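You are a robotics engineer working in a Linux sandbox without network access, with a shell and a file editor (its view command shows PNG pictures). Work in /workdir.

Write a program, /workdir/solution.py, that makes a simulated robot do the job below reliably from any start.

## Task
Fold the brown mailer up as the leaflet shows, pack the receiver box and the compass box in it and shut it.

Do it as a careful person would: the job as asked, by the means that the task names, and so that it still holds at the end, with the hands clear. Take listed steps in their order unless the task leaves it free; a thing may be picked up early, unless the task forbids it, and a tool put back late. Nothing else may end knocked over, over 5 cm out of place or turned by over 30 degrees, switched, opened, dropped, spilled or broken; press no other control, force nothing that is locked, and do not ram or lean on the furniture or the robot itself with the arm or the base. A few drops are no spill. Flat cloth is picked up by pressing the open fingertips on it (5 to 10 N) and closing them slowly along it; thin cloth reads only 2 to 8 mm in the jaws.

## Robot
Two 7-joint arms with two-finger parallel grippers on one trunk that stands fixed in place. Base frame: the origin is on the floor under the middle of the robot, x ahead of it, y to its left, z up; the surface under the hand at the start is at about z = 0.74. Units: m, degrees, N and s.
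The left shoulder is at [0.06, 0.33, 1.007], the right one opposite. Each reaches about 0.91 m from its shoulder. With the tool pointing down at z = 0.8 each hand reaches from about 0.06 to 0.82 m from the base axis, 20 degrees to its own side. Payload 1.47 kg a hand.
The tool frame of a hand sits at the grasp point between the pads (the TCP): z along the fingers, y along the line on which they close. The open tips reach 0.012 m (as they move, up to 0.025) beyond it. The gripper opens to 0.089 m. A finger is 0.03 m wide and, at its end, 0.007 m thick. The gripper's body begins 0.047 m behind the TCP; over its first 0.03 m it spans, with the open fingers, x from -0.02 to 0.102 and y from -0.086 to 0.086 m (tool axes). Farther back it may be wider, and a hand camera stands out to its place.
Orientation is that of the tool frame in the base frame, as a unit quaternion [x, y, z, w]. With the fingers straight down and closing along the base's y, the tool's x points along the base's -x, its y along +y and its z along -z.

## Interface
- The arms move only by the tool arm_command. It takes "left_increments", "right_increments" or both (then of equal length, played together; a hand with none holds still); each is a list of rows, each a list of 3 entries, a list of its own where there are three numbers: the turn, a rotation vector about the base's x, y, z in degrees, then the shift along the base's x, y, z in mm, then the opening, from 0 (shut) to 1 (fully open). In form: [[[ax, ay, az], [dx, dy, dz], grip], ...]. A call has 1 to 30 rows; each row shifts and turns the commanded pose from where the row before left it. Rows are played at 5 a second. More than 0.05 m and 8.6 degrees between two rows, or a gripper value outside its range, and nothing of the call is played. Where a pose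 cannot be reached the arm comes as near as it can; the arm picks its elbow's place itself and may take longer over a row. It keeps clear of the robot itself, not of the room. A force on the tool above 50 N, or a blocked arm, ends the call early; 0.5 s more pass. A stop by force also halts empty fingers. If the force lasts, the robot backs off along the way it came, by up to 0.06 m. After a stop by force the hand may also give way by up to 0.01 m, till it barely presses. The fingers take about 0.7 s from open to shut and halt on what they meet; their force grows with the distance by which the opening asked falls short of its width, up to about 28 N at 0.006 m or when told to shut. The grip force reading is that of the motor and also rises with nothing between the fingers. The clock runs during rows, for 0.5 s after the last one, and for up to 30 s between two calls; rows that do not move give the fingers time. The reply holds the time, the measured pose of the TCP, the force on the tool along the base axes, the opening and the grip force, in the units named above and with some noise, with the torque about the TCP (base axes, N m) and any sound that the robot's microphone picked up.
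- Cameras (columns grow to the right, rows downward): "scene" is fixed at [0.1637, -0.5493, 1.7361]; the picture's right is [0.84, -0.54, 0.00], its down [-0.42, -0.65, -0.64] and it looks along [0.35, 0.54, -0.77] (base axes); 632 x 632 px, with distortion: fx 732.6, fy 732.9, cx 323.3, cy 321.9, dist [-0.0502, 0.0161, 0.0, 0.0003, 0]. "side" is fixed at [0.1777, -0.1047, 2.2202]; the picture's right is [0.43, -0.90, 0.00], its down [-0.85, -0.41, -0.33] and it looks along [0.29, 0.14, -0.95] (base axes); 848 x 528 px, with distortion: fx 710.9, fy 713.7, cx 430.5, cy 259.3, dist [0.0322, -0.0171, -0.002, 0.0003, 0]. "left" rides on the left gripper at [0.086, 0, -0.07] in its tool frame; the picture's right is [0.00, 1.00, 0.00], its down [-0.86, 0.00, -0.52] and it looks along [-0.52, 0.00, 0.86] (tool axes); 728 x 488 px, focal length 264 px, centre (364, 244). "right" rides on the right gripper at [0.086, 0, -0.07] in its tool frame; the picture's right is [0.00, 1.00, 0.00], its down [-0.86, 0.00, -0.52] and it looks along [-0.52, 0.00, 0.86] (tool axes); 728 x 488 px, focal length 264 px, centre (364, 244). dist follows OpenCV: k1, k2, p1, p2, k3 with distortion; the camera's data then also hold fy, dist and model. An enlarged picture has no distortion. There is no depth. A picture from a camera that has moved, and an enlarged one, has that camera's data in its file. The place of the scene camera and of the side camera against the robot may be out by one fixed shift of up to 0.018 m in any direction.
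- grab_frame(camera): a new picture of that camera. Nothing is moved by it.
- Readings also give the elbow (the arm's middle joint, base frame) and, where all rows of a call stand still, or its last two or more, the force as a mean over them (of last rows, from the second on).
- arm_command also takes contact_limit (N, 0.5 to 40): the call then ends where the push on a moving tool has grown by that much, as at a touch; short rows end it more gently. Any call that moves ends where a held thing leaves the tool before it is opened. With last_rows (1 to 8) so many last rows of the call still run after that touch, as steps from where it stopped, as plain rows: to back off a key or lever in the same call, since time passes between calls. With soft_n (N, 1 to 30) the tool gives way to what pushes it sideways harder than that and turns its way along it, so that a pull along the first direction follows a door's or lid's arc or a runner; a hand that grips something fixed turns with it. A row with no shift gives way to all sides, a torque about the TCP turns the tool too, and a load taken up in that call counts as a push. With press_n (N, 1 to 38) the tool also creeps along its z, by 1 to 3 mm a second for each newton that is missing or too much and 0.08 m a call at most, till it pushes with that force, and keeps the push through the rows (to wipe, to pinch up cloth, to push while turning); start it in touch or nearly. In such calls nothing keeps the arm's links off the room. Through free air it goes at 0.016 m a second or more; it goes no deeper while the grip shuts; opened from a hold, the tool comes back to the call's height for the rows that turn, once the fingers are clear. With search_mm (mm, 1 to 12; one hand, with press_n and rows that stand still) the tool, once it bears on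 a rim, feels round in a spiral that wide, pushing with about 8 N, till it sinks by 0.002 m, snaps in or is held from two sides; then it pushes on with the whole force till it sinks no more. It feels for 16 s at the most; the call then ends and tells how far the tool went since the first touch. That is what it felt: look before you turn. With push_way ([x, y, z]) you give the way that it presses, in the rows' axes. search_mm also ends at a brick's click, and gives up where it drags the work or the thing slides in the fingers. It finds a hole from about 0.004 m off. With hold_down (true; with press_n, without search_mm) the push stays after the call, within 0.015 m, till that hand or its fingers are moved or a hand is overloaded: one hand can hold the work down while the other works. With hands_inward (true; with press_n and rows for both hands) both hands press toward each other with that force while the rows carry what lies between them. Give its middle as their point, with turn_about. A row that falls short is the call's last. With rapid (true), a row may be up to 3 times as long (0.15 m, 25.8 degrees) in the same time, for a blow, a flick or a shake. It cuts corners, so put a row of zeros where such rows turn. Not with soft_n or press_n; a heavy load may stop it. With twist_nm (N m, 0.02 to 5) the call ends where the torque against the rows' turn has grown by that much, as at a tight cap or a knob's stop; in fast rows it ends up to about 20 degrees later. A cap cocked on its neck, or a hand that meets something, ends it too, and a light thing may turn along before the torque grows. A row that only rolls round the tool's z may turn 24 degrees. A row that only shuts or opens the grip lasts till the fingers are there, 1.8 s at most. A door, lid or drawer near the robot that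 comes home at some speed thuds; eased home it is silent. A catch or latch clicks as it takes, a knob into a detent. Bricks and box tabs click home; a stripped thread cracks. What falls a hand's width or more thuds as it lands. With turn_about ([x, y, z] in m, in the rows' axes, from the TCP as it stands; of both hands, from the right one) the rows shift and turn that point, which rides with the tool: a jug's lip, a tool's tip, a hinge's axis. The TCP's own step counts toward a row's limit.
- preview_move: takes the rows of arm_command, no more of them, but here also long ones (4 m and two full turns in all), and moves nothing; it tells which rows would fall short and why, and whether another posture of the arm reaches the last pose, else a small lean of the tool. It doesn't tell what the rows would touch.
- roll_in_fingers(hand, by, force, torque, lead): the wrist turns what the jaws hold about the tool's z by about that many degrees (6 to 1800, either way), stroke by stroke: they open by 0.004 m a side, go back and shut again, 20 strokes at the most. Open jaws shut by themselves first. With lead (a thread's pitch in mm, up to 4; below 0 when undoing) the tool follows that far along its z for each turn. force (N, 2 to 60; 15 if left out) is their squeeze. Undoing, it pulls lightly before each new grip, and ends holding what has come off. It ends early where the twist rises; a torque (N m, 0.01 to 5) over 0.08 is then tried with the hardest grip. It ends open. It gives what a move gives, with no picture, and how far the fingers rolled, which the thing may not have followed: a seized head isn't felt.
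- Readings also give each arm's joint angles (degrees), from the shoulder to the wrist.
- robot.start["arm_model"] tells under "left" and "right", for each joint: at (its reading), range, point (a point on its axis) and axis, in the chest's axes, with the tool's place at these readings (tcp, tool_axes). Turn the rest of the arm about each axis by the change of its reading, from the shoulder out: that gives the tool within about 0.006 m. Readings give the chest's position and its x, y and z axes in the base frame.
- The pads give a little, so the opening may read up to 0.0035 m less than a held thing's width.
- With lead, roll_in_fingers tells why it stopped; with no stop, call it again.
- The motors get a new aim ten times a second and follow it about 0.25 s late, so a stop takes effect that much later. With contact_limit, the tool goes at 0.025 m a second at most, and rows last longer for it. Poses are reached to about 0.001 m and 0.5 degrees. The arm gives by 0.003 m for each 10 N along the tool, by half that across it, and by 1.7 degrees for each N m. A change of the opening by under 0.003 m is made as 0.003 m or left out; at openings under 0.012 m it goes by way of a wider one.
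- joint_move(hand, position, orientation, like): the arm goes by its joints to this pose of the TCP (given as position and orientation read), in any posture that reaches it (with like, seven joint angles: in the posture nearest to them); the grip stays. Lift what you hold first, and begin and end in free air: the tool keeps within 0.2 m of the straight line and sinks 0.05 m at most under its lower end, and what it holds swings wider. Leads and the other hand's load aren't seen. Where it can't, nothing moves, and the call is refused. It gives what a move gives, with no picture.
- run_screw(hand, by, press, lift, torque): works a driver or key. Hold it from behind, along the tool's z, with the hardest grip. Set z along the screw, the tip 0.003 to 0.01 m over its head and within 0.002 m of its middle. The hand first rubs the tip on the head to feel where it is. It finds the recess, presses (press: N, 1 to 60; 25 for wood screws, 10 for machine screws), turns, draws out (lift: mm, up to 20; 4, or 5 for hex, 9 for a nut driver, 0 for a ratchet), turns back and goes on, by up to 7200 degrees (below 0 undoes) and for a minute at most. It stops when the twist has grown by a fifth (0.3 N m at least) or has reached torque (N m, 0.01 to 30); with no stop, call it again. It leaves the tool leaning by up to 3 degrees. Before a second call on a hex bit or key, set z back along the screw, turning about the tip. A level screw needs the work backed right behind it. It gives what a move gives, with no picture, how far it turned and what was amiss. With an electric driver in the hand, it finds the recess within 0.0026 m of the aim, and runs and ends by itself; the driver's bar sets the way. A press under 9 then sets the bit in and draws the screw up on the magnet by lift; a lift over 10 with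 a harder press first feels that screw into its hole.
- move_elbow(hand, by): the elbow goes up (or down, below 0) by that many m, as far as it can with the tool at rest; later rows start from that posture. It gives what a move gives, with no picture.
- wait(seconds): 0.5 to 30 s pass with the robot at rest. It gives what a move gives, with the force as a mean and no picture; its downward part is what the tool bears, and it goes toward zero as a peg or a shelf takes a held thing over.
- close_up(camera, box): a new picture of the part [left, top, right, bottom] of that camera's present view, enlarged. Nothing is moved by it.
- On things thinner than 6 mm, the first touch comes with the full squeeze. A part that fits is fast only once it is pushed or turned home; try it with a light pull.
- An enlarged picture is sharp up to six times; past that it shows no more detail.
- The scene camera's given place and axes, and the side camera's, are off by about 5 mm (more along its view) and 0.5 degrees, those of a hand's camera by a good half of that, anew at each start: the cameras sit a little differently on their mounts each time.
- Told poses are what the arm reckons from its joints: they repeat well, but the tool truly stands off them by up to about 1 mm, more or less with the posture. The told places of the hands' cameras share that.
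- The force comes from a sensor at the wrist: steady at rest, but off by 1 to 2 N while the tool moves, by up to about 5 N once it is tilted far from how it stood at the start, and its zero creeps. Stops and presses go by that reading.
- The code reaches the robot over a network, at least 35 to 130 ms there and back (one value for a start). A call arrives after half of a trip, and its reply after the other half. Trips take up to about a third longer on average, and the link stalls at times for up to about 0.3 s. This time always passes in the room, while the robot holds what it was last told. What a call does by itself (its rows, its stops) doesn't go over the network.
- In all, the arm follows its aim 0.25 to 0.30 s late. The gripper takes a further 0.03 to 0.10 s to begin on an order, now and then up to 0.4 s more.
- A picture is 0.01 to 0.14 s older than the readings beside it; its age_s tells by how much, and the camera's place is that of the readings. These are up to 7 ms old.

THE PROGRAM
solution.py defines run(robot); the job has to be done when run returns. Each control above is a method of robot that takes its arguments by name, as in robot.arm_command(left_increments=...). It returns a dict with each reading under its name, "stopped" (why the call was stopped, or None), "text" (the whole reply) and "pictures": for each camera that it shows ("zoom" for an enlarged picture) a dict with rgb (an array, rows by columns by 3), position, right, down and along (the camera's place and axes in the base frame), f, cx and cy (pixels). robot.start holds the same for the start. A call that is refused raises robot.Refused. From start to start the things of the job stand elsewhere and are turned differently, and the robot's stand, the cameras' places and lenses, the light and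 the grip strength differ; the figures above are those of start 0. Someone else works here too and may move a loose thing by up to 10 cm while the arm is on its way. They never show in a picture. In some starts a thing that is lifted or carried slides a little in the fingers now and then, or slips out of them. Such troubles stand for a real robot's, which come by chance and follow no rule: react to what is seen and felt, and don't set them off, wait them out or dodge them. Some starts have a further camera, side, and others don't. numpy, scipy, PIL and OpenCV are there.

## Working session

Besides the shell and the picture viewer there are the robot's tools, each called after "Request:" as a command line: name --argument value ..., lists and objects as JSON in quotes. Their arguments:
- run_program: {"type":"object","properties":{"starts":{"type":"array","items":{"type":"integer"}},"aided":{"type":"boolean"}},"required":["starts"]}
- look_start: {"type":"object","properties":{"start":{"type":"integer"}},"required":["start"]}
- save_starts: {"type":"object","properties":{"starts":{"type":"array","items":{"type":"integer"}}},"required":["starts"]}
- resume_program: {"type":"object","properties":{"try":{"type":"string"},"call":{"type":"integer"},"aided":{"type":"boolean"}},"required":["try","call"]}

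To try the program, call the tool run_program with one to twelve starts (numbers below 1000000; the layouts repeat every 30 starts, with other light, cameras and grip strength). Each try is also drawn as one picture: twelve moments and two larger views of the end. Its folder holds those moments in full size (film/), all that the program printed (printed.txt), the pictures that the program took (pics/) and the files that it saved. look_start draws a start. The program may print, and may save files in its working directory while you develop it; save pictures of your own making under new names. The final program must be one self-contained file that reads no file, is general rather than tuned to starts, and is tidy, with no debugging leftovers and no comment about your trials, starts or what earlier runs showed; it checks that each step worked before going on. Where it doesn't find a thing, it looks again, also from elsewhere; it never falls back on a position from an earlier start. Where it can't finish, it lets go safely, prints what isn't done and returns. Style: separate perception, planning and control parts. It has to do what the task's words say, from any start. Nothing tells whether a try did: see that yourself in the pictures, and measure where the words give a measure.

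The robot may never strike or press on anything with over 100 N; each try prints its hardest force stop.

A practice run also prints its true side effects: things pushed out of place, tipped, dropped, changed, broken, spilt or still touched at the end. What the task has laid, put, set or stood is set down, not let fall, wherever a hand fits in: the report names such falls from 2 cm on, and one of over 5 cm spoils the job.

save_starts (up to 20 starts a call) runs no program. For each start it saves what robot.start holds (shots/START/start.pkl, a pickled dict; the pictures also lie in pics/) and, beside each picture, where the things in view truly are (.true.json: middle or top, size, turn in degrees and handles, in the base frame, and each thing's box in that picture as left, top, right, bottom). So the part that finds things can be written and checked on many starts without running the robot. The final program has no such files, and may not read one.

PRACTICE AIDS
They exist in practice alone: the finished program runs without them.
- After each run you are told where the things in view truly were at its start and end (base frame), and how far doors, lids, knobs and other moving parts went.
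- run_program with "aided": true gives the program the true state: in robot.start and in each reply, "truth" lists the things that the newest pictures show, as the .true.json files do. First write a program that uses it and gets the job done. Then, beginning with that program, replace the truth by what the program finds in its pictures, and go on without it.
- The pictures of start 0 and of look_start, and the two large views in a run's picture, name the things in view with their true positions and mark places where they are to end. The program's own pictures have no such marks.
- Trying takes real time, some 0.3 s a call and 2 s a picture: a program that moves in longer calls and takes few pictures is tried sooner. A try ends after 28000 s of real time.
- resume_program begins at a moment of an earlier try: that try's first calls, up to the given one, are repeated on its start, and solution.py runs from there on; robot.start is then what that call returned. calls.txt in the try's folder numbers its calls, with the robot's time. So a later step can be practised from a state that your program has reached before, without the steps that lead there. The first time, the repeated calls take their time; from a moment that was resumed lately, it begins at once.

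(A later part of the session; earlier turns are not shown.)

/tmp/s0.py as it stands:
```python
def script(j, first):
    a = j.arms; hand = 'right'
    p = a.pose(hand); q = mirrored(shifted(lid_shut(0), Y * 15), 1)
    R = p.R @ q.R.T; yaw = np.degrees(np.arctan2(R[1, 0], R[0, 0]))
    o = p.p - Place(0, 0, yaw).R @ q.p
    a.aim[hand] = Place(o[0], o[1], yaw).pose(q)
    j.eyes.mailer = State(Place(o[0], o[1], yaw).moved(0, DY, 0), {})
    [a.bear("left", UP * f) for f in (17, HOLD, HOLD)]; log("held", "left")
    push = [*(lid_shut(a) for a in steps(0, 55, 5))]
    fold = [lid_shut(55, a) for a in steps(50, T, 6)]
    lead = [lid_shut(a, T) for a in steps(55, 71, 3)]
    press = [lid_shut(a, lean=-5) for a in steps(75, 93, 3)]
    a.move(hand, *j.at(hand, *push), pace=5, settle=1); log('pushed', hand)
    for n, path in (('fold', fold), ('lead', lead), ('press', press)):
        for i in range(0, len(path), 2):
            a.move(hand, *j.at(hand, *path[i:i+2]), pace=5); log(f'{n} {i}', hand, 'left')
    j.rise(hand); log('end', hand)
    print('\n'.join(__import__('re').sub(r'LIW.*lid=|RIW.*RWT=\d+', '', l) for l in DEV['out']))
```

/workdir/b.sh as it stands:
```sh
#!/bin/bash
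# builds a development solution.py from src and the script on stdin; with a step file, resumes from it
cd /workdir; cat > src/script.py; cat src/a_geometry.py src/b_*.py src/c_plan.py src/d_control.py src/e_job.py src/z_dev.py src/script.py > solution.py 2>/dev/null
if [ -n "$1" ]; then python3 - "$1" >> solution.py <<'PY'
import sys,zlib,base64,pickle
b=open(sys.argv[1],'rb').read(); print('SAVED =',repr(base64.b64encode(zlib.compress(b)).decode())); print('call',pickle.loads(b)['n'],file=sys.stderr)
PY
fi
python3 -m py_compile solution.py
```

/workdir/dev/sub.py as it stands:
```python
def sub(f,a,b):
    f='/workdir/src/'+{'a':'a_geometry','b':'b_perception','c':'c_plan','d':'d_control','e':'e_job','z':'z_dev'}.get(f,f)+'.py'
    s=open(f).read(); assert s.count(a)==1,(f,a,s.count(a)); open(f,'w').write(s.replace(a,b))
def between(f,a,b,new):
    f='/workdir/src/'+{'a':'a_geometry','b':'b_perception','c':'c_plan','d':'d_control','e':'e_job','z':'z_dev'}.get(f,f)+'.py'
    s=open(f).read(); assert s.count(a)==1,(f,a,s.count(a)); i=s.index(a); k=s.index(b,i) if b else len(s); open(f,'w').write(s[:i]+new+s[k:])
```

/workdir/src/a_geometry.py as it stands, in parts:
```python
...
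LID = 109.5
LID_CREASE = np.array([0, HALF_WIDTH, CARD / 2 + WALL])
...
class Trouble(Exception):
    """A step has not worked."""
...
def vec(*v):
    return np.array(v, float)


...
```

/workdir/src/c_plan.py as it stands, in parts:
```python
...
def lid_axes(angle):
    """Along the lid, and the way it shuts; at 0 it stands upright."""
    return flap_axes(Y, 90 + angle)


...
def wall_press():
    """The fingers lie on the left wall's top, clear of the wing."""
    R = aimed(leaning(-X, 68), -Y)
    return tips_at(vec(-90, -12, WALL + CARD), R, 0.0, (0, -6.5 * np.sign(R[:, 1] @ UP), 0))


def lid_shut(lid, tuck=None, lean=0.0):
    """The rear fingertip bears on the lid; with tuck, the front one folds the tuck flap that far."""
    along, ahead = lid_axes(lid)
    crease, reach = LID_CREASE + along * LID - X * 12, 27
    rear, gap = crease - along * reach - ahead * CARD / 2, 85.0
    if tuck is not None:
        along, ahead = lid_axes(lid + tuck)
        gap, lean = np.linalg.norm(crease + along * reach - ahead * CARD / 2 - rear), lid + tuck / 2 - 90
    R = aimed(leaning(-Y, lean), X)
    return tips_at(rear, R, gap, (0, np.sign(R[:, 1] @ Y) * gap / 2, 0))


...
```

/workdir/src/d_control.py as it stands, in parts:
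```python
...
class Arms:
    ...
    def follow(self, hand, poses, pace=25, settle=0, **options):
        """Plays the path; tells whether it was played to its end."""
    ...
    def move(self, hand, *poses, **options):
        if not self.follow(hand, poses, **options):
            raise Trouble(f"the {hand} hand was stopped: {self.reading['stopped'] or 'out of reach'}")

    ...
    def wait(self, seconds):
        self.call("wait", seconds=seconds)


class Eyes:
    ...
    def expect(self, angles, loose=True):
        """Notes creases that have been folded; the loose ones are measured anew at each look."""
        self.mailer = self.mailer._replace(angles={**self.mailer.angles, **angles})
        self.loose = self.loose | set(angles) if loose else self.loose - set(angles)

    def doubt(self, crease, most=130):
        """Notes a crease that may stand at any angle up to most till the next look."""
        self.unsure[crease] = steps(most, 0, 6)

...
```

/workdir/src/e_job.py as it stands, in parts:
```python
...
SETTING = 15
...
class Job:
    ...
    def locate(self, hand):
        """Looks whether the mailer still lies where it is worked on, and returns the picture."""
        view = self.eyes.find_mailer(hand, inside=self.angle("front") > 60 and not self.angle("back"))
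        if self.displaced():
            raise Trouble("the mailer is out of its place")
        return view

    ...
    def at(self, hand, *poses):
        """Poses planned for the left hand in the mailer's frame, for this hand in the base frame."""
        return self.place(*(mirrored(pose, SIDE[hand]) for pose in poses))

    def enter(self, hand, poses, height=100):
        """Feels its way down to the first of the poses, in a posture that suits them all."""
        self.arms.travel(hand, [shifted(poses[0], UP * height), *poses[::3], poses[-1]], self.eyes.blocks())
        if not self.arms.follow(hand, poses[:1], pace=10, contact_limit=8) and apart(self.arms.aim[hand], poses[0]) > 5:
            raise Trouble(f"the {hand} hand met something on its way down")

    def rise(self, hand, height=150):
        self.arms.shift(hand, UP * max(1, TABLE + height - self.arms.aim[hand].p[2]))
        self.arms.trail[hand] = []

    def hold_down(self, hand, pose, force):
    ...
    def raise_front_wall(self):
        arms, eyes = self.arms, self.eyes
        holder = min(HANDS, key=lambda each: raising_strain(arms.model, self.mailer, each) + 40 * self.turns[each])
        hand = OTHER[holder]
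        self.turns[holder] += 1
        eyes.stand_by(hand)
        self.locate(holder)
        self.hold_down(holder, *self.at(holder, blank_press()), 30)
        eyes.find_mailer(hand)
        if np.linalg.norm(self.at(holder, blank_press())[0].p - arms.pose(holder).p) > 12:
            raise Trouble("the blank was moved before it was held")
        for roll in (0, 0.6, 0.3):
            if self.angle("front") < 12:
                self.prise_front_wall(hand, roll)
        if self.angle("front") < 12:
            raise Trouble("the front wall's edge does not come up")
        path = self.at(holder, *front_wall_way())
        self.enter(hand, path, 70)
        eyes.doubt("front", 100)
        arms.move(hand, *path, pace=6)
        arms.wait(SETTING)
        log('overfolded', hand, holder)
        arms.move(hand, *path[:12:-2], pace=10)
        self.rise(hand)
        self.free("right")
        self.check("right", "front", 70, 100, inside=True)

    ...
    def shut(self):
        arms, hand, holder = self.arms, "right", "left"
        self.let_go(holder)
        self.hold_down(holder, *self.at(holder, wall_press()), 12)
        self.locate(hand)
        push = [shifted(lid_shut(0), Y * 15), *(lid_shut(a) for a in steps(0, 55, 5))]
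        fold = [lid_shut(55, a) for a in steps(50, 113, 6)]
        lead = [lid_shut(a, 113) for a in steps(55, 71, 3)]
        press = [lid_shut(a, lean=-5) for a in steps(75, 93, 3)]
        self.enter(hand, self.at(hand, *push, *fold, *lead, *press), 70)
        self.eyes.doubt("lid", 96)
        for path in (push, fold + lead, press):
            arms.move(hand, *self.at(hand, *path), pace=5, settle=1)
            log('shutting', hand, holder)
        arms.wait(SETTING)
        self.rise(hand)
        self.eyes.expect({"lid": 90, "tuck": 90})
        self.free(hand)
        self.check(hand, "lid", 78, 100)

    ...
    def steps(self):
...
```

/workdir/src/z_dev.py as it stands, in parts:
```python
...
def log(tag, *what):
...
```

Request:
resume_program --try "077_start103" --call 626 --aided true

```text
start 103: the program ran to its end; ended at 1495 s after 20 calls; force stops 0; side effects: dx mailer left side is still touched; dx mailer left roll is still touched; picture: runs/082_start103/film.png
truly, at the start (base frame, m): brown mailer middle [0.511, 0.092, 0.741], turned -18.0 degrees; receiver box middle [0.49, 0.423, 0.748], turned 50.0 degrees; brown mailer inside top [0.512, 0.095, 0.743], turned -18.0 degrees; compass box middle [0.567, -0.185, 0.748], turned -139.0 degrees; brown mailer front wall middle [0.484, 0.01, 0.741], turned to 0.0 degrees (shut 90.0, open 0.0); brown mailer right front ear middle [0.594, -0.024, 0.741], turned to -0.0 degrees (shut 90.0, open 0.0); brown mailer left front ear middle [0.375, 0.047, 0.741], turned to -0.0 degrees (shut 90.0, open 0.0); brown mailer left lid wing middle [0.465, 0.287, 0.741], turned to 0.0 degrees (shut 90.0, open 0.0); brown mailer left back ear middle [0.428, 0.208, 0.741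], turned to 0.0 degrees (shut 90.0, open 0.0); brown mailer lid middle [0.564, 0.254, 0.741], turned to -0.0 degrees (shut 90.0, open 0.0); brown mailer right outer wall middle [0.628, 0.053, 0.741], turned to -0.0 degrees (shut 90.0, open 0.0); brown mailer left outer wall middle [0.394, 0.13, 0.741], turned to -0.0 degrees (shut 90.0, open 0.0); brown mailer tuck flap middle [0.589, 0.33, 0.741], turned to -0.0 degrees (shut 90.0, open 0.0); brown mailer back wall middle [0.537, 0.174, 0.741], turned to -0.0 degrees (shut 90.0, open 0.0); brown mailer right wall top middle [0.659, 0.043, 0.741], turned to 0.0 degrees (shut 90.0, open 0.0); brown mailer left wall top middle [0.362, 0.14, 0.741], turned to -0.0 degrees (shut 90.0, open 0.0)
truly, at the end (base frame, m): brown mailer middle [0.512, -0.009, 0.741], turned -90.0 degrees; compass box middle [0.511, -0.037, 0.751], turned 0.0 degrees; brown mailer left wall top middle [0.511, 0.081, 0.801], turned to 87.4 degrees (shut 90.0, open 0.0); brown mailer left outer wall middle [0.511, 0.084, 0.771], turned to 90.4 degrees (shut 90.0, open 0.0); brown mailer left lid wing middle [0.512, 0.074, 0.777], turned to 89.1 degrees (shut 90.0, open 0.0); brown mailer left inner wall middle [0.511, 0.077, 0.772], turned to 91.9 degrees (shut 90.0, open 0.0); brown mailer left front ear middle [0.479, 0.081, 0.77], turned to 90.0 degrees (shut 90.0, open 0.0); brown mailer lid middle [0.512, -0.009, 0.798], turned to 91.5 degrees (shut 90.0, open 0.0); brown mailer front wall middle [0.455, -0.009, 0.771], turned to 89.8 degrees (shut 90.0, open 0.0); brown mailer tuck flap middle [0.458, -0.009, 0.77], turned to 88.0 degrees (shut 90.0, open 0.0); brown mailer back wall middle [0.568, -0.008, 0.771], turned to 90.6 degrees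 (shut 90.0, open 0.0); brown mailer right wall top middle [0.512, -0.099, 0.801], turned to 88.9 degrees (shut 90.0, open 0.0); brown mailer right lid wing middle [0.513, -0.091, 0.777], turned to 89.0 degrees (shut 90.0, open 0.0); brown mailer right inner wall middle [0.512, -0.095, 0.772], turned to 90.4 degrees (shut 90.0, open 0.0); brown mailer right outer wall middle [0.512, -0.102, 0.771], turned to 89.5 degrees (shut 90.0, open 0.0); mailer leaflet middle [0.836, 0.037, 0.873], turned -83.0 degrees
truly, parts that move: brown mailer front wall turns from 90 (shut) to 0 (open) degrees: 0 at the start, 0 to 90.6 on the way, 89.8 at the end; brown mailer right front ear turns from 90 (shut) to 0 (open) degrees: -0 at the start, -0 to -0 on the way, -0 at the end; brown mailer left front ear turns from 90 (shut) to 0 (open) degrees: -0 at the start, -0 to 90 on the way, 90 at the end; brown mailer left lid wing turns from 90 (shut) to 0 (open) degrees: 0 at the start, 0 to 89.1 on the way, 89.1 at the end; brown mailer left back ear turns from 90 (shut) to 0 (open) degrees: 0 at the start, 0 to 0 on the way, 0 at the end; brown mailer lid turns from 90 (shut) to 0 (open) degrees: -0 at the start, -0 to 91.5 on the way, 91.5 at the end; brown mailer right outer wall turns from 90 (shut) to 0 (open) degrees: -0 at the start, -0 to 89.5 on the way, 89.5 at the end; brown mailer left outer wall turns from 90 (shut) to 0 (open) degrees: -0 at the start, -0 to 90.4 on the way, 90.4 at the end
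 FW=91 55  TF=52 | off [ 1.3 -2.2  1. ] 0 tilt 0
[6 t1476] fold 2 |r e[-0.3 -0.3  0.2] F[ 0.2 -0.1 -0.3] g46.8/47 |l e[0.8 2.1 6.1] F[ 0.1 -0.6 23.2] g0.0/0 | BW=91 FW=91 56  TF=63 | off [ 1.3 -2.2  1. ] 0 tilt 0
[7 t1477] fold 4 |r e[ 0.1 -0.1  0.9] F[ 0.8 -2.4  0.5] g44.5/44 |l e[0.8 2.1 6.1] F[-0.3 -0.7 23.7] g0.0/0 | BW=90 FW=91 58  TF=73 | off [ 1.3 -2.2  1. ] 0 tilt 0
[8 t1479] fold 6 |r e[ 0.2 -0.4  0.7] F[ 0.5 -3.3  0.7] g39.3/40 |l e[0.8 2.2 6.1] F[ 0.1 -0.3 23.2] g0.0/0 | BW=89 FW=91 59  TF=86 | off [ 1.3 -1.2  1. ] 0 tilt 0
[9 t1480] fold 8 |r e[ 0.4 -0.5  0.9] F[ 0.7 -3.3  0.8] g36.9/36 |l e[0.8 2.2 6.1] F[ 0.  -0.5 23.4] g0.0/0 | BW=88 FW=91 60  TF=96 | off [ 1.3 -1.2  1. ] 0 tilt 0
[10 t1481] fold 10 |r e[-0.  -1.6  1.3] F[ 0.4 -4.6  1.2] g32.5/32 |l e[0.8 2.2 6.1] F[ 0.1 -0.3 23. ] g0.0/0 | BW=88 FW=91 60  TF=106 | off [ 1.3 -1.2  1. ] 0 tilt 0
[11 t1482] fold 12 |r e[ 0.1 -1.6  1. ] F[ 0.8 -5.7  1.2] g30.4/30 |l e[0.7 2.2 6.1] F[ 0.2 -0.3 23.3] g0.0/0 | BW=87 FW=91 61  TF=110 | off [ 1.3 -1.2  1. ] 0 tilt 0
[12 t1483] lead 0 |r e[ 0.3 -1.7  0.8] F[ 1.2 -4.7  1.2] g29.9/30 |l e[0.7 2.3 6.1] F[ 0.2 -0.1 23.1] g0.0/0 | BW=87 FW=90 64  TF=111 | off [ 1.3 -1.2  1. ] 0 tilt 0
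[13 t1485] lead 2 |r e[ 0.3 -2.2 -0.4] F[ 1.6 -5.   1. ] g29.9/30 |l e[0.7 2.4 6.1] F[-0.1 -0.2 23.3] g0.0/0 | BW=87 FW=90 69  TF=110 | off [ 1.3 -1.2  1. ] 0 tilt 0
[14 t1486] lead 4 |r e[ 0.3 -1.7  0.6] F[ 1.6 -4.7  0.8] g29.9/30 |l e[0.7 2.4 6.1] F[-0.   0.1 23. ] g0.0/0 | BW=88 FW=90 74  TF=110 | off [ 1.3 -1.2  1. ] 0 tilt 0
[15 t1488] lead 6 |r e[ 0.2 -2.1  0.5] F[ 1.3 -4.5  0.6] g29.9/30 |l e[0.6 2.5 6.1] F[ 0.1 -0.1 23.1] g0.0/0 | BW=88 FW=90 76  TF=109 | off [ 1.3 -1.2  1. ] 0 tilt 0
[16 t1491] press 0 |r e[ 0.3 -0.3  1.1] F[-0.1 -0.1 -0.1] g85.5/85 |l e[0.6 2.5 6. ] F[-0.2 -0.2 23.2] g0.0/0 | BW=90 FW=90 78  TF=98 | off [ 1.3 -1.2  1. ] 0 tilt 0
[17 t1492] press 2 |r e[ 0.5 -0.2  0.8] F[ 0.6 -0.9  0.8] g85.5/85 |l e[0.6 2.5 6. ] F[-0.   0.1 23. ] g0.0/0 | BW=90 FW=90 84  TF=95 | off [ 1.3 -0.2  1. ] 0 tilt 0
[18 t1493] press 4 |r e[ 0.2 -0.2  1. ] F[ 0.6 -1.   0.9] g85.5/85 |l e[0.6 2.5 6. ] F[-0.1  0.2 23.2] g0.0/0 | BW=90 FW=90 90  TF=90 | off [ 1.3 -0.2  1. ] 0 tilt 0
[19 t1494] press 6 |r e[0.2 0.1 1.5] F[ 0.8 -0.4  2. ] g86.1/85 |l e[0.6 2.5 6. ] F[-0.1 -0.1 22.7] g0.0/0 | BW=91 FW=90 92  TF=88 | off [ 1.3 -0.2  1. ] 0 tilt 0
[20 t1495] end |r e[ 0.7 -0.3  0.5] F[ 0.9 -0.5 -1. ] g85.5/85 | BW=91 FW=90 92  TF=88 | off [ 1.3 -0.2  1. ] 0 tilt 0
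real 61 s, cpu 2
```

```bash
cd /workdir && sed -i "s/log(f'{n} {i}', hand, 'left')/log(f'{n} {i}', hand)/" /tmp/s0.py && sed -i "s/for l in DEV\['out'\]/for l in DEV['out'][-14:]/" /tmp/s0.py && (cat /tmp/s0.py; echo "T=119; DY=4; HOLD=22") | ./b.sh
```

```text
(no output)
```

Request:
resume_program --try "077_start103" --call 626 --aided true

```text
start 103: the program ran to its end; ended at 1504 s after 26 calls; force stops 0; side effects: dx mailer left side is still touched; dx mailer left roll is still touched; picture: runs/083_start103/film.png
truly, at the start (base frame, m): brown mailer middle [0.511, 0.092, 0.741], turned -18.0 degrees; receiver box middle [0.49, 0.423, 0.748], turned 50.0 degrees; brown mailer inside top [0.512, 0.095, 0.743], turned -18.0 degrees; compass box middle [0.567, -0.185, 0.748], turned -139.0 degrees; brown mailer front wall middle [0.484, 0.01, 0.741], turned to 0.0 degrees (shut 90.0, open 0.0); brown mailer right front ear middle [0.594, -0.024, 0.741], turned to -0.0 degrees (shut 90.0, open 0.0); brown mailer left front ear middle [0.375, 0.047, 0.741], turned to -0.0 degrees (shut 90.0, open 0.0); brown mailer left lid wing middle [0.465, 0.287, 0.741], turned to 0.0 degrees (shut 90.0, open 0.0); brown mailer left back ear middle [0.428, 0.208, 0.741], turned to 0.0 degrees (shut 90.0, open 0.0); brown mailer lid middle [0.564, 0.254, 0.741], turned to -0.0 degrees (shut 90.0, open 0.0); brown mailer right outer wall middle [0.628, 0.053, 0.741], turned to -0.0 degrees (shut 90.0, open 0.0); brown mailer left outer wall middle [0.394, 0.13, 0.741], turned to -0.0 degrees (shut 90.0, open 0.0); brown mailer tuck flap middle [0.589, 0.33, 0.741], turned to -0.0 degrees (shut 90.0, open 0.0); brown mailer back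 wall middle [0.537, 0.174, 0.741], turned to -0.0 degrees (shut 90.0, open 0.0); brown mailer right wall top middle [0.659, 0.043, 0.741], turned to 0.0 degrees (shut 90.0, open 0.0); brown mailer left wall top middle [0.362, 0.14, 0.741], turned to -0.0 degrees (shut 90.0, open 0.0)
truly, at the end (base frame, m): brown mailer middle [0.512, -0.009, 0.741], turned -89.0 degrees; compass box middle [0.512, -0.038, 0.751], turned 1.0 degrees; brown mailer left wall top middle [0.511, 0.08, 0.801], turned to 87.4 degrees (shut 90.0, open 0.0); brown mailer left outer wall middle [0.511, 0.084, 0.771], turned to 90.4 degrees (shut 90.0, open 0.0); brown mailer left lid wing middle [0.512, 0.073, 0.777], turned to 89.1 degrees (shut 90.0, open 0.0); brown mailer left inner wall middle [0.511, 0.077, 0.772], turned to 91.9 degrees (shut 90.0, open 0.0); brown mailer left front ear middle [0.479, 0.08, 0.77], turned to 90.0 degrees (shut 90.0, open 0.0); brown mailer lid middle [0.513, -0.009, 0.798], turned to 91.5 degrees (shut 90.0, open 0.0); brown mailer front wall middle [0.455, -0.01, 0.771], turned to 89.8 degrees (shut 90.0, open 0.0); brown mailer tuck flap middle [0.458, -0.01, 0.77], turned to 88.0 degrees (shut 90.0, open 0.0); brown mailer right wall top middle [0.513, -0.099, 0.801], turned to 88.9 degrees (shut 90.0, open 0.0); brown mailer back wall middle [0.568, -0.009, 0.771], turned to 90.7 degrees (shut 90.0, open 0.0); brown mailer right lid wing middle [0.513, -0.092, 0.777], turned to 89.0 degrees (shut 90.0, open 0.0); brown mailer right inner wall middle [0.513, -0.096, 0.772], turned to 90.4 degrees (shut 90.0, open 0.0); brown mailer right outer wall middle [0.513, -0.103, 0.771], turned to 89.5 degrees (shut 90.0, open 0.0); mailer leaflet middle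 [0.836, 0.037, 0.873], turned -83.0 degrees
truly, parts that move: brown mailer front wall turns from 90 (shut) to 0 (open) degrees: 0 at the start, 0 to 90.6 on the way, 89.8 at the end; brown mailer right front ear turns from 90 (shut) to 0 (open) degrees: -0 at the start, -0 to -0 on the way, -0 at the end; brown mailer left front ear turns from 90 (shut) to 0 (open) degrees: -0 at the start, -0 to 90 on the way, 90 at the end; brown mailer left lid wing turns from 90 (shut) to 0 (open) degrees: 0 at the start, 0 to 89.1 on the way, 89.1 at the end; brown mailer left back ear turns from 90 (shut) to 0 (open) degrees: 0 at the start, 0 to 0 on the way, 0 at the end; brown mailer lid turns from 90 (shut) to 0 (open) degrees: -0 at the start, -0 to 91.5 on the way, 91.5 at the end; brown mailer right outer wall turns from 90 (shut) to 0 (open) degrees: -0 at the start, -0 to 89.5 on the way, 89.5 at the end; brown mailer left outer wall turns from 90 (shut) to 0 (open) degrees: -0 at the start, -0 to 90.4 on the way, 90.4 at the end
[13 t1486] fold 4 |r e[-0.3 -0.   0.7] F[ 0.5 -2.7  0.2] g44.5/44 | BW=90 FW=90 56  TF=84 | off [ 1.3 -5.2  1. ] 0 tilt 0
[14 t1487] fold 6 |r e[-0.3 -0.1  1.4] F[-0.4 -2.6  0.2] g41.6/40 | BW=89 FW=90 57  TF=93 | off [ 1.3 -5.2  1. ] 0 tilt 0
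[15 t1488] fold 8 |r e[-0.4 -1.1  0.4] F[-0.2 -3.8  0.9] g36.4/36 | BW=88 FW=90 58  TF=104 | off [ 1.3 -5.2  1. ] 0 tilt 0
[16 t1490] fold 10 |r e[-0.4 -1.5  0.9] F[ 0.3 -5.2  1.5] g32.0/32 | BW=87 FW=90 60  TF=113 | off [ 1.3 -5.2  1. ] 0 tilt 0
[17 t1491] fold 12 |r e[-0.2 -1.3  1.1] F[ 0.9 -5.1  1.3] g29.9/30 | BW=87 FW=90 60  TF=118 | off [ 1.3 -5.2  1. ] 0 tilt 0
[18 t1492] lead 0 |r e[-0.3 -1.6  1.1] F[ 0.5 -4.9  1.5] g29.9/30 | BW=87 FW=90 62  TF=118 | off [ 1.3 -5.2  1. ] 0 tilt 0
[19 t1494] lead 2 |r e[-0.1 -1.6  0. ] F[ 0.2 -5.1  1.4] g29.9/30 | BW=87 FW=90 68  TF=118 | off [ 1.3 -5.2  1. ] 0 tilt 0
[20 t1496] lead 4 |r e[-0.1 -1.   0.8] F[ 0.7 -4.8  1. ] g29.6/30 | BW=87 FW=90 72  TF=119 | off [ 1.3 -4.2  1. ] 0 tilt 0
[21 t1497] lead 6 |r e[ 0.  -1.3  0.8] F[ 0.8 -4.7  0.3] g29.6/30 | BW=87 FW=90 75  TF=118 | off [ 1.3 -4.2  1. ] 0 tilt 0
[22 t1500] press 0 |r e[0.2 0.3 0.8] F[1.5 0.3 0.5] g85.3/85 | BW=90 FW=90 77  TF=99 | off [ 1.3 -4.2  1. ] 0 tilt 0
[23 t1501] press 2 |r e[-0.2 -0.   1.3] F[ 1.6 -0.3  1. ] g85.3/85 | BW=90 FW=90 83  TF=96 | off [ 1.3 -4.2  1. ] 0 tilt 0
[24 t1502] press 4 |r e[-0.4 -0.   1.6] F[ 0.7 -0.8  1.1] g85.3/85 | BW=90 FW=90 89  TF=90 | off [ 1.3 -4.2  1. ] 0 tilt 0
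[25 t1503] press 6 |r e[-0.5  0.2  1.9] F[ 1.2 -0.6  2.2] g85.5/85 | BW=91 FW=90 92  TF=88 | off [ 1.3 -4.2  1. ] 0 tilt 0
[26 t1504] end |r e[-0.1 -0.5  0.3] F[ 0.6 -0.5 -1.2] g84.8/85 | BW=91 FW=90 92  TF=88 | off [ 1.3 -4.2  1. ] 1 tilt 0
real 83 s, cpu 1
```

```bash
cd /workdir && (cat /tmp/s0.py; echo "T=119; DY=-7; HOLD=22") | ./b.sh
```

```text
(no output)
```

Request:
resume_program --try "077_start103" --call 626 --aided true

```text
start 103: the program ran to its end; ended at 1499 s after 20 calls; force stops 0; side effects: dx mailer left side is still touched; dx mailer left roll is still touched; picture: runs/084_start103/film.png
truly, at the start (base frame, m): brown mailer middle [0.511, 0.092, 0.741], turned -18.0 degrees; receiver box middle [0.49, 0.423, 0.748], turned 50.0 degrees; brown mailer inside top [0.512, 0.095, 0.743], turned -18.0 degrees; compass box middle [0.567, -0.185, 0.748], turned -139.0 degrees; brown mailer front wall middle [0.484, 0.01, 0.741], turned to 0.0 degrees (shut 90.0, open 0.0); brown mailer right front ear middle [0.594, -0.024, 0.741], turned to -0.0 degrees (shut 90.0, open 0.0); brown mailer left front ear middle [0.375, 0.047, 0.741], turned to -0.0 degrees (shut 90.0, open 0.0); brown mailer left lid wing middle [0.465, 0.287, 0.741], turned to 0.0 degrees (shut 90.0, open 0.0); brown mailer left back ear middle [0.428, 0.208, 0.741], turned to 0.0 degrees (shut 90.0, open 0.0); brown mailer lid middle [0.564, 0.254, 0.741], turned to -0.0 degrees (shut 90.0, open 0.0); brown mailer right outer wall middle [0.628, 0.053, 0.741], turned to -0.0 degrees (shut 90.0, open 0.0); brown mailer left outer wall middle [0.394, 0.13, 0.741], turned to -0.0 degrees (shut 90.0, open 0.0); brown mailer tuck flap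 middle [0.589, 0.33, 0.741], turned to -0.0 degrees (shut 90.0, open 0.0); brown mailer back wall middle [0.537, 0.174, 0.741], turned to -0.0 degrees (shut 90.0, open 0.0); brown mailer right wall top middle [0.659, 0.043, 0.741], turned to 0.0 degrees (shut 90.0, open 0.0); brown mailer left wall top middle [0.362, 0.14, 0.741], turned to -0.0 degrees (shut 90.0, open 0.0)
truly, at the end (base frame, m): brown mailer middle [0.485, -0.016, 0.742], turned -104.0 degrees; receiver box middle [0.492, 0.017, 0.751], turned -14.0 degrees; compass box middle [0.479, -0.043, 0.752], turned -13.0 degrees; brown mailer left wall top middle [0.507, 0.072, 0.801], turned to 87.4 degrees (shut 90.0, open 0.0); brown mailer left lid wing middle [0.502, 0.065, 0.815], turned to 88.0 degrees (shut 90.0, open 0.0); brown mailer tuck flap middle [0.43, -0.002, 0.85], turned to 65.2 degrees (shut 90.0, open 0.0); brown mailer left outer wall middle [0.508, 0.075, 0.771], turned to 89.5 degrees (shut 90.0, open 0.0); brown mailer left inner wall middle [0.506, 0.068, 0.772], turned to 91.9 degrees (shut 90.0, open 0.0); brown mailer left front ear middle [0.476, 0.08, 0.77], turned to 89.5 degrees (shut 90.0, open 0.0); brown mailer lid middle [0.495, -0.018, 0.832], turned to 53.8 degrees (shut 90.0, open 0.0); brown mailer right lid wing middle [0.462, -0.095, 0.815], turned to 89.0 degrees (shut 90.0, open 0.0); brown mailer front wall middle [0.43, -0.002, 0.771], turned to 89.1 degrees (shut 90.0, open 0.0); brown mailer right wall top middle [0.463, -0.103, 0.801], turned to 88.6 degrees (shut 90.0, open 0.0); brown mailer back wall middle [0.539, -0.029, 0.771], turned to 91.2 degrees (shut 90.0, open 0.0); brown mailer right inner wall middle [0.464, -0.1, 0.772], turned to 90.7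 degrees (shut 90.0, open 0.0); brown mailer right outer wall middle [0.462, -0.106, 0.772], turned to 89.5 degrees (shut 90.0, open 0.0)
truly, parts that move: brown mailer front wall turns from 90 (shut) to 0 (open) degrees: 0 at the start, 0 to 91.3 on the way, 89.1 at the end; brown mailer right front ear turns from 90 (shut) to 0 (open) degrees: -0 at the start, -0 to -0 on the way, -0 at the end; brown mailer left front ear turns from 90 (shut) to 0 (open) degrees: -0 at the start, -0 to 89.5 on the way, 89.5 at the end; brown mailer left lid wing turns from 90 (shut) to 0 (open) degrees: 0 at the start, 0 to 88.8 on the way, 88 at the end; brown mailer left back ear turns from 90 (shut) to 0 (open) degrees: 0 at the start, 0 to 0 on the way, 0 at the end; brown mailer lid turns from 90 (shut) to 0 (open) degrees: -0 at the start, -0 to 64.4 on the way, 53.8 at the end; brown mailer right outer wall turns from 90 (shut) to 0 (open) degrees: -0 at the start, -0 to 89.5 on the way, 89.5 at the end; brown mailer left outer wall turns from 90 (shut) to 0 (open) degrees: -0 at the start, -0 to 90.4 on the way, 89.5 at the end
[10 t1482] fold 10 |r e[ 0.3 -0.6  0.6] F[ 0.9 -3.4  0.6] g32.5/32 | BW=89 FW=91 59  TF=95 | off [1.3 5.8 1. ] 0 tilt 0
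[11 t1484] fold 12 |r e[ 0.2 -1.2  0.8] F[ 1.8 -3.3  0.2] g29.9/30 | BW=88 FW=90 60  TF=100 | off [1.3 5.8 1. ] 0 tilt 0
[12 t1485] lead 0 |r e[ 0.1 -0.8  0.2] F[ 1.3 -3.   0. ] g29.6/30 | BW=88 FW=90 62  TF=100 | off [1.3 5.8 1. ] 0 tilt 0
[13 t1486] lead 2 |r e[ 0.1 -0.1  4.2] F[ 2.8 -3.8  6.7] g31.2/30 | BW=88 FW=91 64  TF=99 | off [1.3 5.8 1. ] 0 tilt 0
[14 t1489] lead 4 |r e[-0.5  1.4 10.7] F[ 6.5 -5.6 17.9] g35.1/30 | BW=89 FW=91 64  TF=100 | off [1.3 5.8 1. ] 0 tilt 0
[15 t1490] lead 6 |r e[-0.4  1.9 13.6] F[ 8.2 -5.4 22.6] g36.4/30 | BW=89 FW=91 63  TF=103 | off [1.3 5.8 1. ] 0 tilt 0
   MOVED [16] compass box [0.511, -0.037, 0.751] [0.504, -0.039, 0.751] -2.0
[16 t1494] press 0 |r e[-0.2 10.  11.9] F[ 1.   7.8 11.9] g87.9/85 | BW=91 FW=84 62  TF=96 | off [3.3 0.8 1. ] -3 tilt 0
   MOVED [17] receiver box [0.506, 0.022, 0.751] [0.497, 0.018, 0.751] -10.0
   MOVED [17] compass box [0.504, -0.039, 0.751] [0.488, -0.043, 0.751] -10.0
[17 t1495] press 2 |r e[ 0.7  9.2 11.2] F[ 1.1  7.4 11.5] g85.3/85 | BW=91 FW=84 62  TF=96 | off [  7.3 -13.2   1. ] -10 tilt 0
[18 t1496] press 4 |r e[ 0.5 10.7 12.6] F[ 2.   7.7 12.8] g83.2/85 | BW=91 FW=84 62  TF=96 | off [  7.4 -17.2   1. ] -12 tilt 0
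[19 t1497] press 6 |r e[ 0.1 10.  12.4] F[ 2.1  7.4 13.7] g82.4/85 | BW=91 FW=84 62  TF=96 | off [  8.4 -20.2   1. ] -14 tilt 0
[20 t1499] end |r e[ 0.9 -0.1  0.5] F[ 0.6 -0.4 -1.2] g85.3/85 | BW=91 FW=89 54  TF=65 | off [  8.4 -20.2   2. ] -14 tilt 0
real 81 s, cpu 1
```

```bash
cd /workdir && (cat /tmp/s0.py; echo "T=127; DY=-7; HOLD=22") | ./b.sh
```

```text
(no output)
```

Request:
resume_program --try "077_start103" --call 626 --aided true

```text
start 103: the program ran to its end; ended at 1514 s after 31 calls; force stops 0; side effects: dx mailer left side is still touched; dx mailer left roll is still touched; picture: runs/085_start103/film.png
truly, at the start (base frame, m): brown mailer middle [0.511, 0.092, 0.741], turned -18.0 degrees; receiver box middle [0.49, 0.423, 0.748], turned 50.0 degrees; brown mailer inside top [0.512, 0.095, 0.743], turned -18.0 degrees; compass box middle [0.567, -0.185, 0.748], turned -139.0 degrees; brown mailer front wall middle [0.484, 0.01, 0.741], turned to 0.0 degrees (shut 90.0, open 0.0); brown mailer right front ear middle [0.594, -0.024, 0.741], turned to -0.0 degrees (shut 90.0, open 0.0); brown mailer left front ear middle [0.375, 0.047, 0.741], turned to -0.0 degrees (shut 90.0, open 0.0); brown mailer left lid wing middle [0.465, 0.287, 0.741], turned to 0.0 degrees (shut 90.0, open 0.0); brown mailer left back ear middle [0.428, 0.208, 0.741], turned to 0.0 degrees (shut 90.0, open 0.0); brown mailer lid middle [0.564, 0.254, 0.741], turned to -0.0 degrees (shut 90.0, open 0.0); brown mailer right outer wall middle [0.628, 0.053, 0.741], turned to -0.0 degrees (shut 90.0, open 0.0); brown mailer left outer wall middle [0.394, 0.13, 0.741], turned to -0.0 degrees (shut 90.0, open 0.0); brown mailer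 tuck flap middle [0.589, 0.33, 0.741], turned to -0.0 degrees (shut 90.0, open 0.0); brown mailer back wall middle [0.537, 0.174, 0.741], turned to -0.0 degrees (shut 90.0, open 0.0); brown mailer right wall top middle [0.659, 0.043, 0.741], turned to 0.0 degrees (shut 90.0, open 0.0); brown mailer left wall top middle [0.362, 0.14, 0.741], turned to -0.0 degrees (shut 90.0, open 0.0)
truly, at the end (base frame, m): brown mailer middle [0.516, -0.008, 0.741], turned -89.0 degrees; receiver box middle [0.514, 0.025, 0.751], turned 2.0 degrees; brown mailer inside top [0.52, -0.008, 0.743], turned -89.0 degrees; compass box middle [0.516, -0.037, 0.751], turned 2.0 degrees; brown mailer left wall top middle [0.514, 0.081, 0.801], turned to 87.4 degrees (shut 90.0, open 0.0); brown mailer left lid wing middle [0.511, 0.074, 0.814], turned to 88.8 degrees (shut 90.0, open 0.0); brown mailer tuck flap middle [0.456, -0.01, 0.854], turned to 51.9 degrees (shut 90.0, open 0.0); brown mailer left outer wall middle [0.514, 0.085, 0.771], turned to 90.4 degrees (shut 90.0, open 0.0); brown mailer left inner wall middle [0.514, 0.077, 0.772], turned to 91.8 degrees (shut 90.0, open 0.0); brown mailer lid middle [0.526, -0.008, 0.831], turned to 54.6 degrees (shut 90.0, open 0.0); brown mailer front wall middle [0.46, -0.01, 0.771], turned to 90.7 degrees (shut 90.0, open 0.0); brown mailer right lid wing middle [0.515, -0.091, 0.814], turned to 89.0 degrees (shut 90.0, open 0.0); brown mailer back wall middle [0.572, -0.007, 0.771], turned to 91.1 degrees (shut 90.0, open 0.0); brown mailer right wall top middle [0.518, -0.099, 0.801], turned to 88.7 degrees (shut 90.0, open 0.0); brown mailer right inner wall middle [0.518, -0.095, 0.772], turned to 90.6 degrees (shut 90.0, open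 0.0); brown mailer right outer wall middle [0.518, -0.102, 0.771], turned to 89.5 degrees (shut 90.0, open 0.0)
truly, parts that move: brown mailer front wall turns from 90 (shut) to 0 (open) degrees: 0 at the start, 0 to 91.3 on the way, 90.7 at the end; brown mailer right front ear turns from 90 (shut) to 0 (open) degrees: -0 at the start, -0 to -0 on the way, -0 at the end; brown mailer left front ear turns from 90 (shut) to 0 (open) degrees: -0 at the start, -0 to -0 on the way, -0 at the end; brown mailer left lid wing turns from 90 (shut) to 0 (open) degrees: 0 at the start, 0 to 89 on the way, 88.8 at the end; brown mailer left back ear turns from 90 (shut) to 0 (open) degrees: 0 at the start, 0 to 0 on the way, 0 at the end; brown mailer lid turns from 90 (shut) to 0 (open) degrees: -0 at the start, -0 to 85.9 on the way, 54.6 at the end; brown mailer right outer wall turns from 90 (shut) to 0 (open) degrees: -0 at the start, -0 to 89.5 on the way, 89.5 at the end; brown mailer left outer wall turns from 90 (shut) to 0 (open) degrees: -0 at the start, -0 to 90.4 on the way, 90.4 at the end
[9 t1480] fold 8 |r e[ 0.1 -0.5  0.5] F[ 1.7 -2.4  0.2] g36.9/36 | BW=89 FW=91 59  TF=85 | off [1.3 4.8 1. ] 0 tilt 0
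   STOPPED [10] stopped in row 2 (right hand): the held thing left the tool; the commanded pose is now the measured one
[16 t1490] fold 10 |r e[-0.5 -0.8  0.2] F[ 2.7 -3.1  0.4] g31.2/31 | BW=89 FW=90 60  TF=92 | off [1.3 8.8 2. ] 1 tilt 0
   STOPPED [17] stopped in row 2 (right hand): the held thing left the tool; the commanded pose is now the measured one
[22 t1498] fold 12 |r e[-0.4 -1.1  0.3] F[ 1.6 -4.2  0.9] g27.3/27 | BW=88 FW=90 61  TF=96 | off [ 1.3 10.8  1. ] 1 tilt 0
[23 t1500] lead 0 |r e[-0.4 -0.2  0.6] F[ 0.5 -2.4  0.3] g27.3/27 | BW=88 FW=90 63  TF=98 | off [ 1.3 10.8  1. ] 1 tilt 0
[24 t1501] lead 2 |r e[-0.4  1.1  5.7] F[ 3.8 -4.6  9.7] g28.9/27 | BW=88 FW=90 65  TF=97 | off [ 1.3 10.8  1. ] 1 tilt 0
[25 t1504] lead 4 |r e[-0.6  2.7 11.6] F[ 6.8 -6.1 20. ] g33.3/27 | BW=89 FW=91 64  TF=99 | off [ 1.3 10.8  1. ] 1 tilt 0
[26 t1505] lead 6 |r e[-0.4  3.4 14.5] F[ 8.  -5.1 25. ] g35.9/27 | BW=89 FW=91 64  TF=99 | off [ 0.3 10.8  1. ] 1 tilt 0
[27 t1509] press 0 |r e[ 0.2  1.2 -0.7] F[ 0.2 -1.   0. ] g84.8/85 | BW=91 FW=89 79  TF=65 | off [ 0.3 10.8  1. ] 1 tilt 0
[28 t1510] press 2 |r e[ 0.1  1.9 -0.7] F[ 0.8 -0.2  1.9] g85.3/85 | BW=91 FW=90 84  TF=60 | off [ 0.3 10.8  1. ] 1 tilt 0
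[29 t1511] press 4 |r e[0.2 4.6 3.2] F[1.4 1.8 5.9] g86.3/85 | BW=91 FW=90 86  TF=53 | off [ 0.3 10.8  1. ] 1 tilt 0
[30 t1512] press 6 |r e[-0.2  6.3  5.2] F[1.8 3.7 8.5] g87.1/85 | BW=91 FW=91 86  TF=50 | off [ 0.3 10.8  1. ] 1 tilt 0
[31 t1514] end |r e[ 0.6  1.9 -1. ] F[ 0.8 -0.3 -1.1] g84.8/85 | BW=91 FW=91 55  TF=52 | off [ 0.3 10.8  1. ] 1 tilt 0
real 94 s, cpu 1
```

```bash
cd /workdir && (cat /tmp/s0.py; echo "T=127; DY=4; HOLD=22") | ./b.sh
```

```text
(no output)
```

Request:
resume_program --try "077_start103" --call 626 --aided true

```text
start 103: the program ran to its end; ended at 1495 s after 20 calls; force stops 0; side effects: dx mailer left side is still touched; dx mailer left roll is still touched; picture: runs/086_start103/film.png
truly, at the start (base frame, m): brown mailer middle [0.511, 0.092, 0.741], turned -18.0 degrees; receiver box middle [0.49, 0.423, 0.748], turned 50.0 degrees; brown mailer inside top [0.512, 0.095, 0.743], turned -18.0 degrees; compass box middle [0.567, -0.185, 0.748], turned -139.0 degrees; brown mailer front wall middle [0.484, 0.01, 0.741], turned to 0.0 degrees (shut 90.0, open 0.0); brown mailer right front ear middle [0.594, -0.024, 0.741], turned to -0.0 degrees (shut 90.0, open 0.0); brown mailer left front ear middle [0.375, 0.047, 0.741], turned to -0.0 degrees (shut 90.0, open 0.0); brown mailer left lid wing middle [0.465, 0.287, 0.741], turned to 0.0 degrees (shut 90.0, open 0.0); brown mailer left back ear middle [0.428, 0.208, 0.741], turned to 0.0 degrees (shut 90.0, open 0.0); brown mailer lid middle [0.564, 0.254, 0.741], turned to -0.0 degrees (shut 90.0, open 0.0); brown mailer right outer wall middle [0.628, 0.053, 0.741], turned to -0.0 degrees (shut 90.0, open 0.0); brown mailer left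 outer wall middle [0.394, 0.13, 0.741], turned to -0.0 degrees (shut 90.0, open 0.0); brown mailer tuck flap middle [0.589, 0.33, 0.741], turned to -0.0 degrees (shut 90.0, open 0.0); brown mailer back wall middle [0.537, 0.174, 0.741], turned to -0.0 degrees (shut 90.0, open 0.0); brown mailer right wall top middle [0.659, 0.043, 0.741], turned to 0.0 degrees (shut 90.0, open 0.0); brown mailer left wall top middle [0.362, 0.14, 0.741], turned to -0.0 degrees (shut 90.0, open 0.0)
truly, at the end (base frame, m): brown mailer middle [0.512, -0.009, 0.741], turned -90.0 degrees; compass box middle [0.512, -0.037, 0.751], turned 1.0 degrees; brown mailer left wall top middle [0.511, 0.081, 0.801], turned to 87.4 degrees (shut 90.0, open 0.0); brown mailer left outer wall middle [0.511, 0.084, 0.771], turned to 90.4 degrees (shut 90.0, open 0.0); brown mailer left lid wing middle [0.512, 0.074, 0.777], turned to 89.1 degrees (shut 90.0, open 0.0); brown mailer left inner wall middle [0.511, 0.077, 0.772], turned to 91.9 degrees (shut 90.0, open 0.0); brown mailer left front ear middle [0.479, 0.081, 0.77], turned to 90.0 degrees (shut 90.0, open 0.0); brown mailer lid middle [0.512, -0.009, 0.798], turned to 91.5 degrees (shut 90.0, open 0.0); brown mailer front wall middle [0.455, -0.009, 0.771], turned to 89.7 degrees (shut 90.0, open 0.0); brown mailer tuck flap middle [0.458, -0.009, 0.77], turned to 88.0 degrees (shut 90.0, open 0.0); brown mailer right wall top middle [0.512, -0.099, 0.801], turned to 88.9 degrees (shut 90.0, open 0.0); brown mailer back wall middle [0.568, -0.008, 0.771], turned to 90.7 degrees (shut 90.0, open 0.0); brown mailer right lid wing middle [0.513, -0.091, 0.777], turned to 89.0 degrees (shut 90.0, open 0.0); brown mailer right inner wall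 middle [0.512, -0.095, 0.772], turned to 90.4 degrees (shut 90.0, open 0.0); brown mailer right outer wall middle [0.512, -0.102, 0.771], turned to 89.5 degrees (shut 90.0, open 0.0); mailer leaflet middle [0.836, 0.037, 0.873], turned -83.0 degrees
truly, parts that move: brown mailer front wall turns from 90 (shut) to 0 (open) degrees: 0 at the start, 0 to 90.6 on the way, 89.7 at the end; brown mailer right front ear turns from 90 (shut) to 0 (open) degrees: -0 at the start, -0 to -0 on the way, -0 at the end; brown mailer left front ear turns from 90 (shut) to 0 (open) degrees: -0 at the start, -0 to 90 on the way, 90 at the end; brown mailer left lid wing turns from 90 (shut) to 0 (open) degrees: 0 at the start, 0 to 89.1 on the way, 89.1 at the end; brown mailer left back ear turns from 90 (shut) to 0 (open) degrees: 0 at the start, 0 to 0 on the way, 0 at the end; brown mailer lid turns from 90 (shut) to 0 (open) degrees: -0 at the start, -0 to 91.5 on the way, 91.5 at the end; brown mailer right outer wall turns from 90 (shut) to 0 (open) degrees: -0 at the start, -0 to 89.5 on the way, 89.5 at the end; brown mailer left outer wall turns from 90 (shut) to 0 (open) degrees: -0 at the start, -0 to 90.4 on the way, 90.4 at the end
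[7 t1477] fold 4 |r e[ 0.3 -0.1  0.2] F[ 1.2 -3.   0.1] g44.7/43 | BW=89 FW=91 57  TF=82 | off [ 1.3 -6.2  1. ] 0 tilt 0
[8 t1478] fold 6 |r e[ 0.4 -0.8  0.1] F[ 0.8 -3.5  0.3] g40.3/40 | BW=89 FW=91 58  TF=94 | off [ 1.3 -6.2  1. ] 0 tilt 0
[9 t1479] fold 8 |r e[ 0.3 -0.8  0.7] F[ 0.8 -4.1  1. ] g36.4/36 | BW=88 FW=91 59  TF=105 | off [ 1.3 -5.2  1. ] 0 tilt 0
[10 t1480] fold 10 |r e[ 0.1 -2.2  0.2] F[ 1.6 -5.   1.3] g32.5/31 | BW=87 FW=91 61  TF=114 | off [ 1.3 -5.2  1. ] 0 tilt 0
[11 t1482] fold 12 |r e[ 0.3 -2.4  0.8] F[ 1.6 -4.9  1.2] g28.1/27 | BW=86 FW=91 61  TF=124 | off [ 1.3 -5.2  1. ] 0 tilt 0
[12 t1483] lead 0 |r e[ 0.1 -2.4  1. ] F[ 0.9 -5.2  1.4] g27.6/27 | BW=87 FW=91 63  TF=124 | off [ 1.3 -5.2  1. ] 0 tilt 0
[13 t1485] lead 2 |r e[-0.2 -2.   0.4] F[ 2.  -5.6  1.1] g27.6/27 | BW=87 FW=90 68  TF=125 | off [ 1.3 -5.2  1. ] 0 tilt 0
[14 t1486] lead 4 |r e[-0.3 -2.1  0.1] F[ 0.8 -5.   0.6] g27.6/27 | BW=87 FW=90 73  TF=124 | off [ 1.3 -5.2  1. ] 0 tilt 0
[15 t1487] lead 6 |r e[-0.5 -1.8  0.6] F[ 0.9 -5.2  0.9] g27.6/27 | BW=87 FW=90 75  TF=124 | off [ 1.3 -4.2  1. ] 0 tilt 0
[16 t1490] press 0 |r e[ 0.4 -0.  -0.1] F[ 1.4 -0.3  0.4] g85.3/85 | BW=90 FW=90 78  TF=99 | off [ 1.3 -4.2  1. ] 0 tilt 0
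[17 t1491] press 2 |r e[-0.   0.3 -0.2] F[ 0.7 -1.1  0.7] g84.8/85 | BW=90 FW=90 84  TF=95 | off [ 1.3 -4.2  1. ] 0 tilt 0
[18 t1492] press 4 |r e[0.1 0.4 1. ] F[-0.7 -0.3  1.9] g85.3/85 | BW=90 FW=90 90  TF=90 | off [ 1.3 -4.2  1. ] 0 tilt 0
[19 t1493] press 6 |r e[0.3 1.2 1.5] F[0.2 0.  2.8] g85.5/85 | BW=91 FW=90 92  TF=88 | off [ 1.3 -4.2  1. ] 0 tilt 0
[20 t1495] end |r e[ 0.2  0.5 -0.2] F[ 0.5  0.  -0.9] g84.8/85 | BW=91 FW=90 92  TF=88 | off [ 1.3 -4.2  1. ] 0 tilt 0
real 57 s, cpu 1
```

```bash
cd /workdir && cat > /tmp/e.py <<'EOF'
exec(open('dev/sub.py').read())
sub('c','''    """The rear fingertip bears on the lid; with tuck, the front one folds the tuck flap that far."""
    along, ahead = lid_axes(lid)
    crease, reach = LID_CREASE + along * LID - X * 12, 27
''','''    """The rear fingertip bears on the lid; with tuck, the front one folds the tuck flap that far,
    under which the back wall gives."""
    along, ahead = lid_axes(lid)
    crease, reach = LID_CREASE + along * LID + vec(-12, 4 if tuck else 0, 0), 27
''')
sub('c','''    if tuck is not None:
''','''    if tuck:
''')
sub('e','''        self.hold_down(holder, *self.at(holder, wall_press()), 12)
        self.locate(hand)
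''','''        self.hold_down(holder, *self.at(holder, wall_press()), 22)
        self.locate(hand)
''')
between('e','''        fold = [lid_shut(55, a) for''','''        arms.wait(SETTING)
        self.rise(hand)
        self.eyes.expect({"lid": 90''','''        fold = [lid_shut(55, a) for a in steps(50, 119, 6)]
        lead = [lid_shut(a, 119) for a in steps(55, 71, 3)]
        press = [lid_shut(a, lean=-5) for a in steps(75, 93, 3)]
        self.enter(hand, self.at(hand, *push, *fold, *lead, *press), 70)
        self.eyes.doubt("lid", 96)
        arms.move(hand, *self.at(hand, *push), pace=5, settle=1)
        arms.move(hand, *self.at(hand, *fold), pace=5, settle=2)
        log('shutting', hand, holder)
        if not arms.follow(hand, self.at(hand, *lead), pace=5, contact_limit=8):
            raise Trouble("the tuck flap does not go in behind the front wall")
        log('shutting', hand, holder)
        arms.move(hand, *self.at(hand, *press), pace=5, settle=1)
        log('shutting', hand, holder)
''')
EOF
cat dev/sub.py; python3 /tmp/e.py; sed -n '/def shut/,/# ---- The whole/p' src/e_job.py; ls runs/078_start113/pics | grep png | sort -n | sed -n 20,50p | tr '\n' ' '
```

```text
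def sub(f,a,b):
    f='/workdir/src/'+{'a':'a_geometry','b':'b_perception','c':'c_plan','d':'d_control','e':'e_job','z':'z_dev'}.get(f,f)+'.py'
    s=open(f).read(); assert s.count(a)==1,(f,a,s.count(a)); open(f,'w').write(s.replace(a,b))
def between(f,a,b,new):
    f='/workdir/src/'+{'a':'a_geometry','b':'b_perception','c':'c_plan','d':'d_control','e':'e_job','z':'z_dev'}.get(f,f)+'.py'
    s=open(f).read(); assert s.count(a)==1,(f,a,s.count(a)); i=s.index(a); k=s.index(b,i) if b else len(s); open(f,'w').write(s[:i]+new+s[k:])
    def shut(self):
        arms, hand, holder = self.arms, "right", "left"
        self.let_go(holder)
        self.hold_down(holder, *self.at(holder, wall_press()), 22)
        self.locate(hand)
        push = [shifted(lid_shut(0), Y * 15), *(lid_shut(a) for a in steps(0, 55, 5))]
        fold = [lid_shut(55, a) for a in steps(50, 119, 6)]
        lead = [lid_shut(a, 119) for a in steps(55, 71, 3)]
        press = [lid_shut(a, lean=-5) for a in steps(75, 93, 3)]
        self.enter(hand, self.at(hand, *push, *fold, *lead, *press), 70)
        self.eyes.doubt("lid", 96)
        arms.move(hand, *self.at(hand, *push), pace=5, settle=1)
        arms.move(hand, *self.at(hand, *fold), pace=5, settle=2)
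        log('shutting', hand, holder)
        if not arms.follow(hand, self.at(hand, *lead), pace=5, contact_limit=8):
            raise Trouble("the tuck flap does not go in behind the front wall")
        log('shutting', hand, holder)
        arms.move(hand, *self.at(hand, *press), pace=5, settle=1)
        log('shutting', hand, holder)
        arms.wait(SETTING)
        self.rise(hand)
        self.eyes.expect({"lid": 90, "tuck": 90})
        self.free(hand)
        self.check(hand, "lid", 78, 100)

    # ---- The whole
151_left.png 207_right.png 223_right.png 228_right.png 240_left.png 255_left.png 270_left.png 285_right.png 289_left.png 294_right.png 300_right.png 312_left.png 326_left.png 337_left.png 349_right.png 363_right.png 377_right.png 393_left.png 423_left.png 442_left.png 454_left.png 465_right.png 489_right.png 509_right.png 520_left.png 526_left.png 529_left.png 550_left.png 558_right.png 564_right.png 567_right.png 
```

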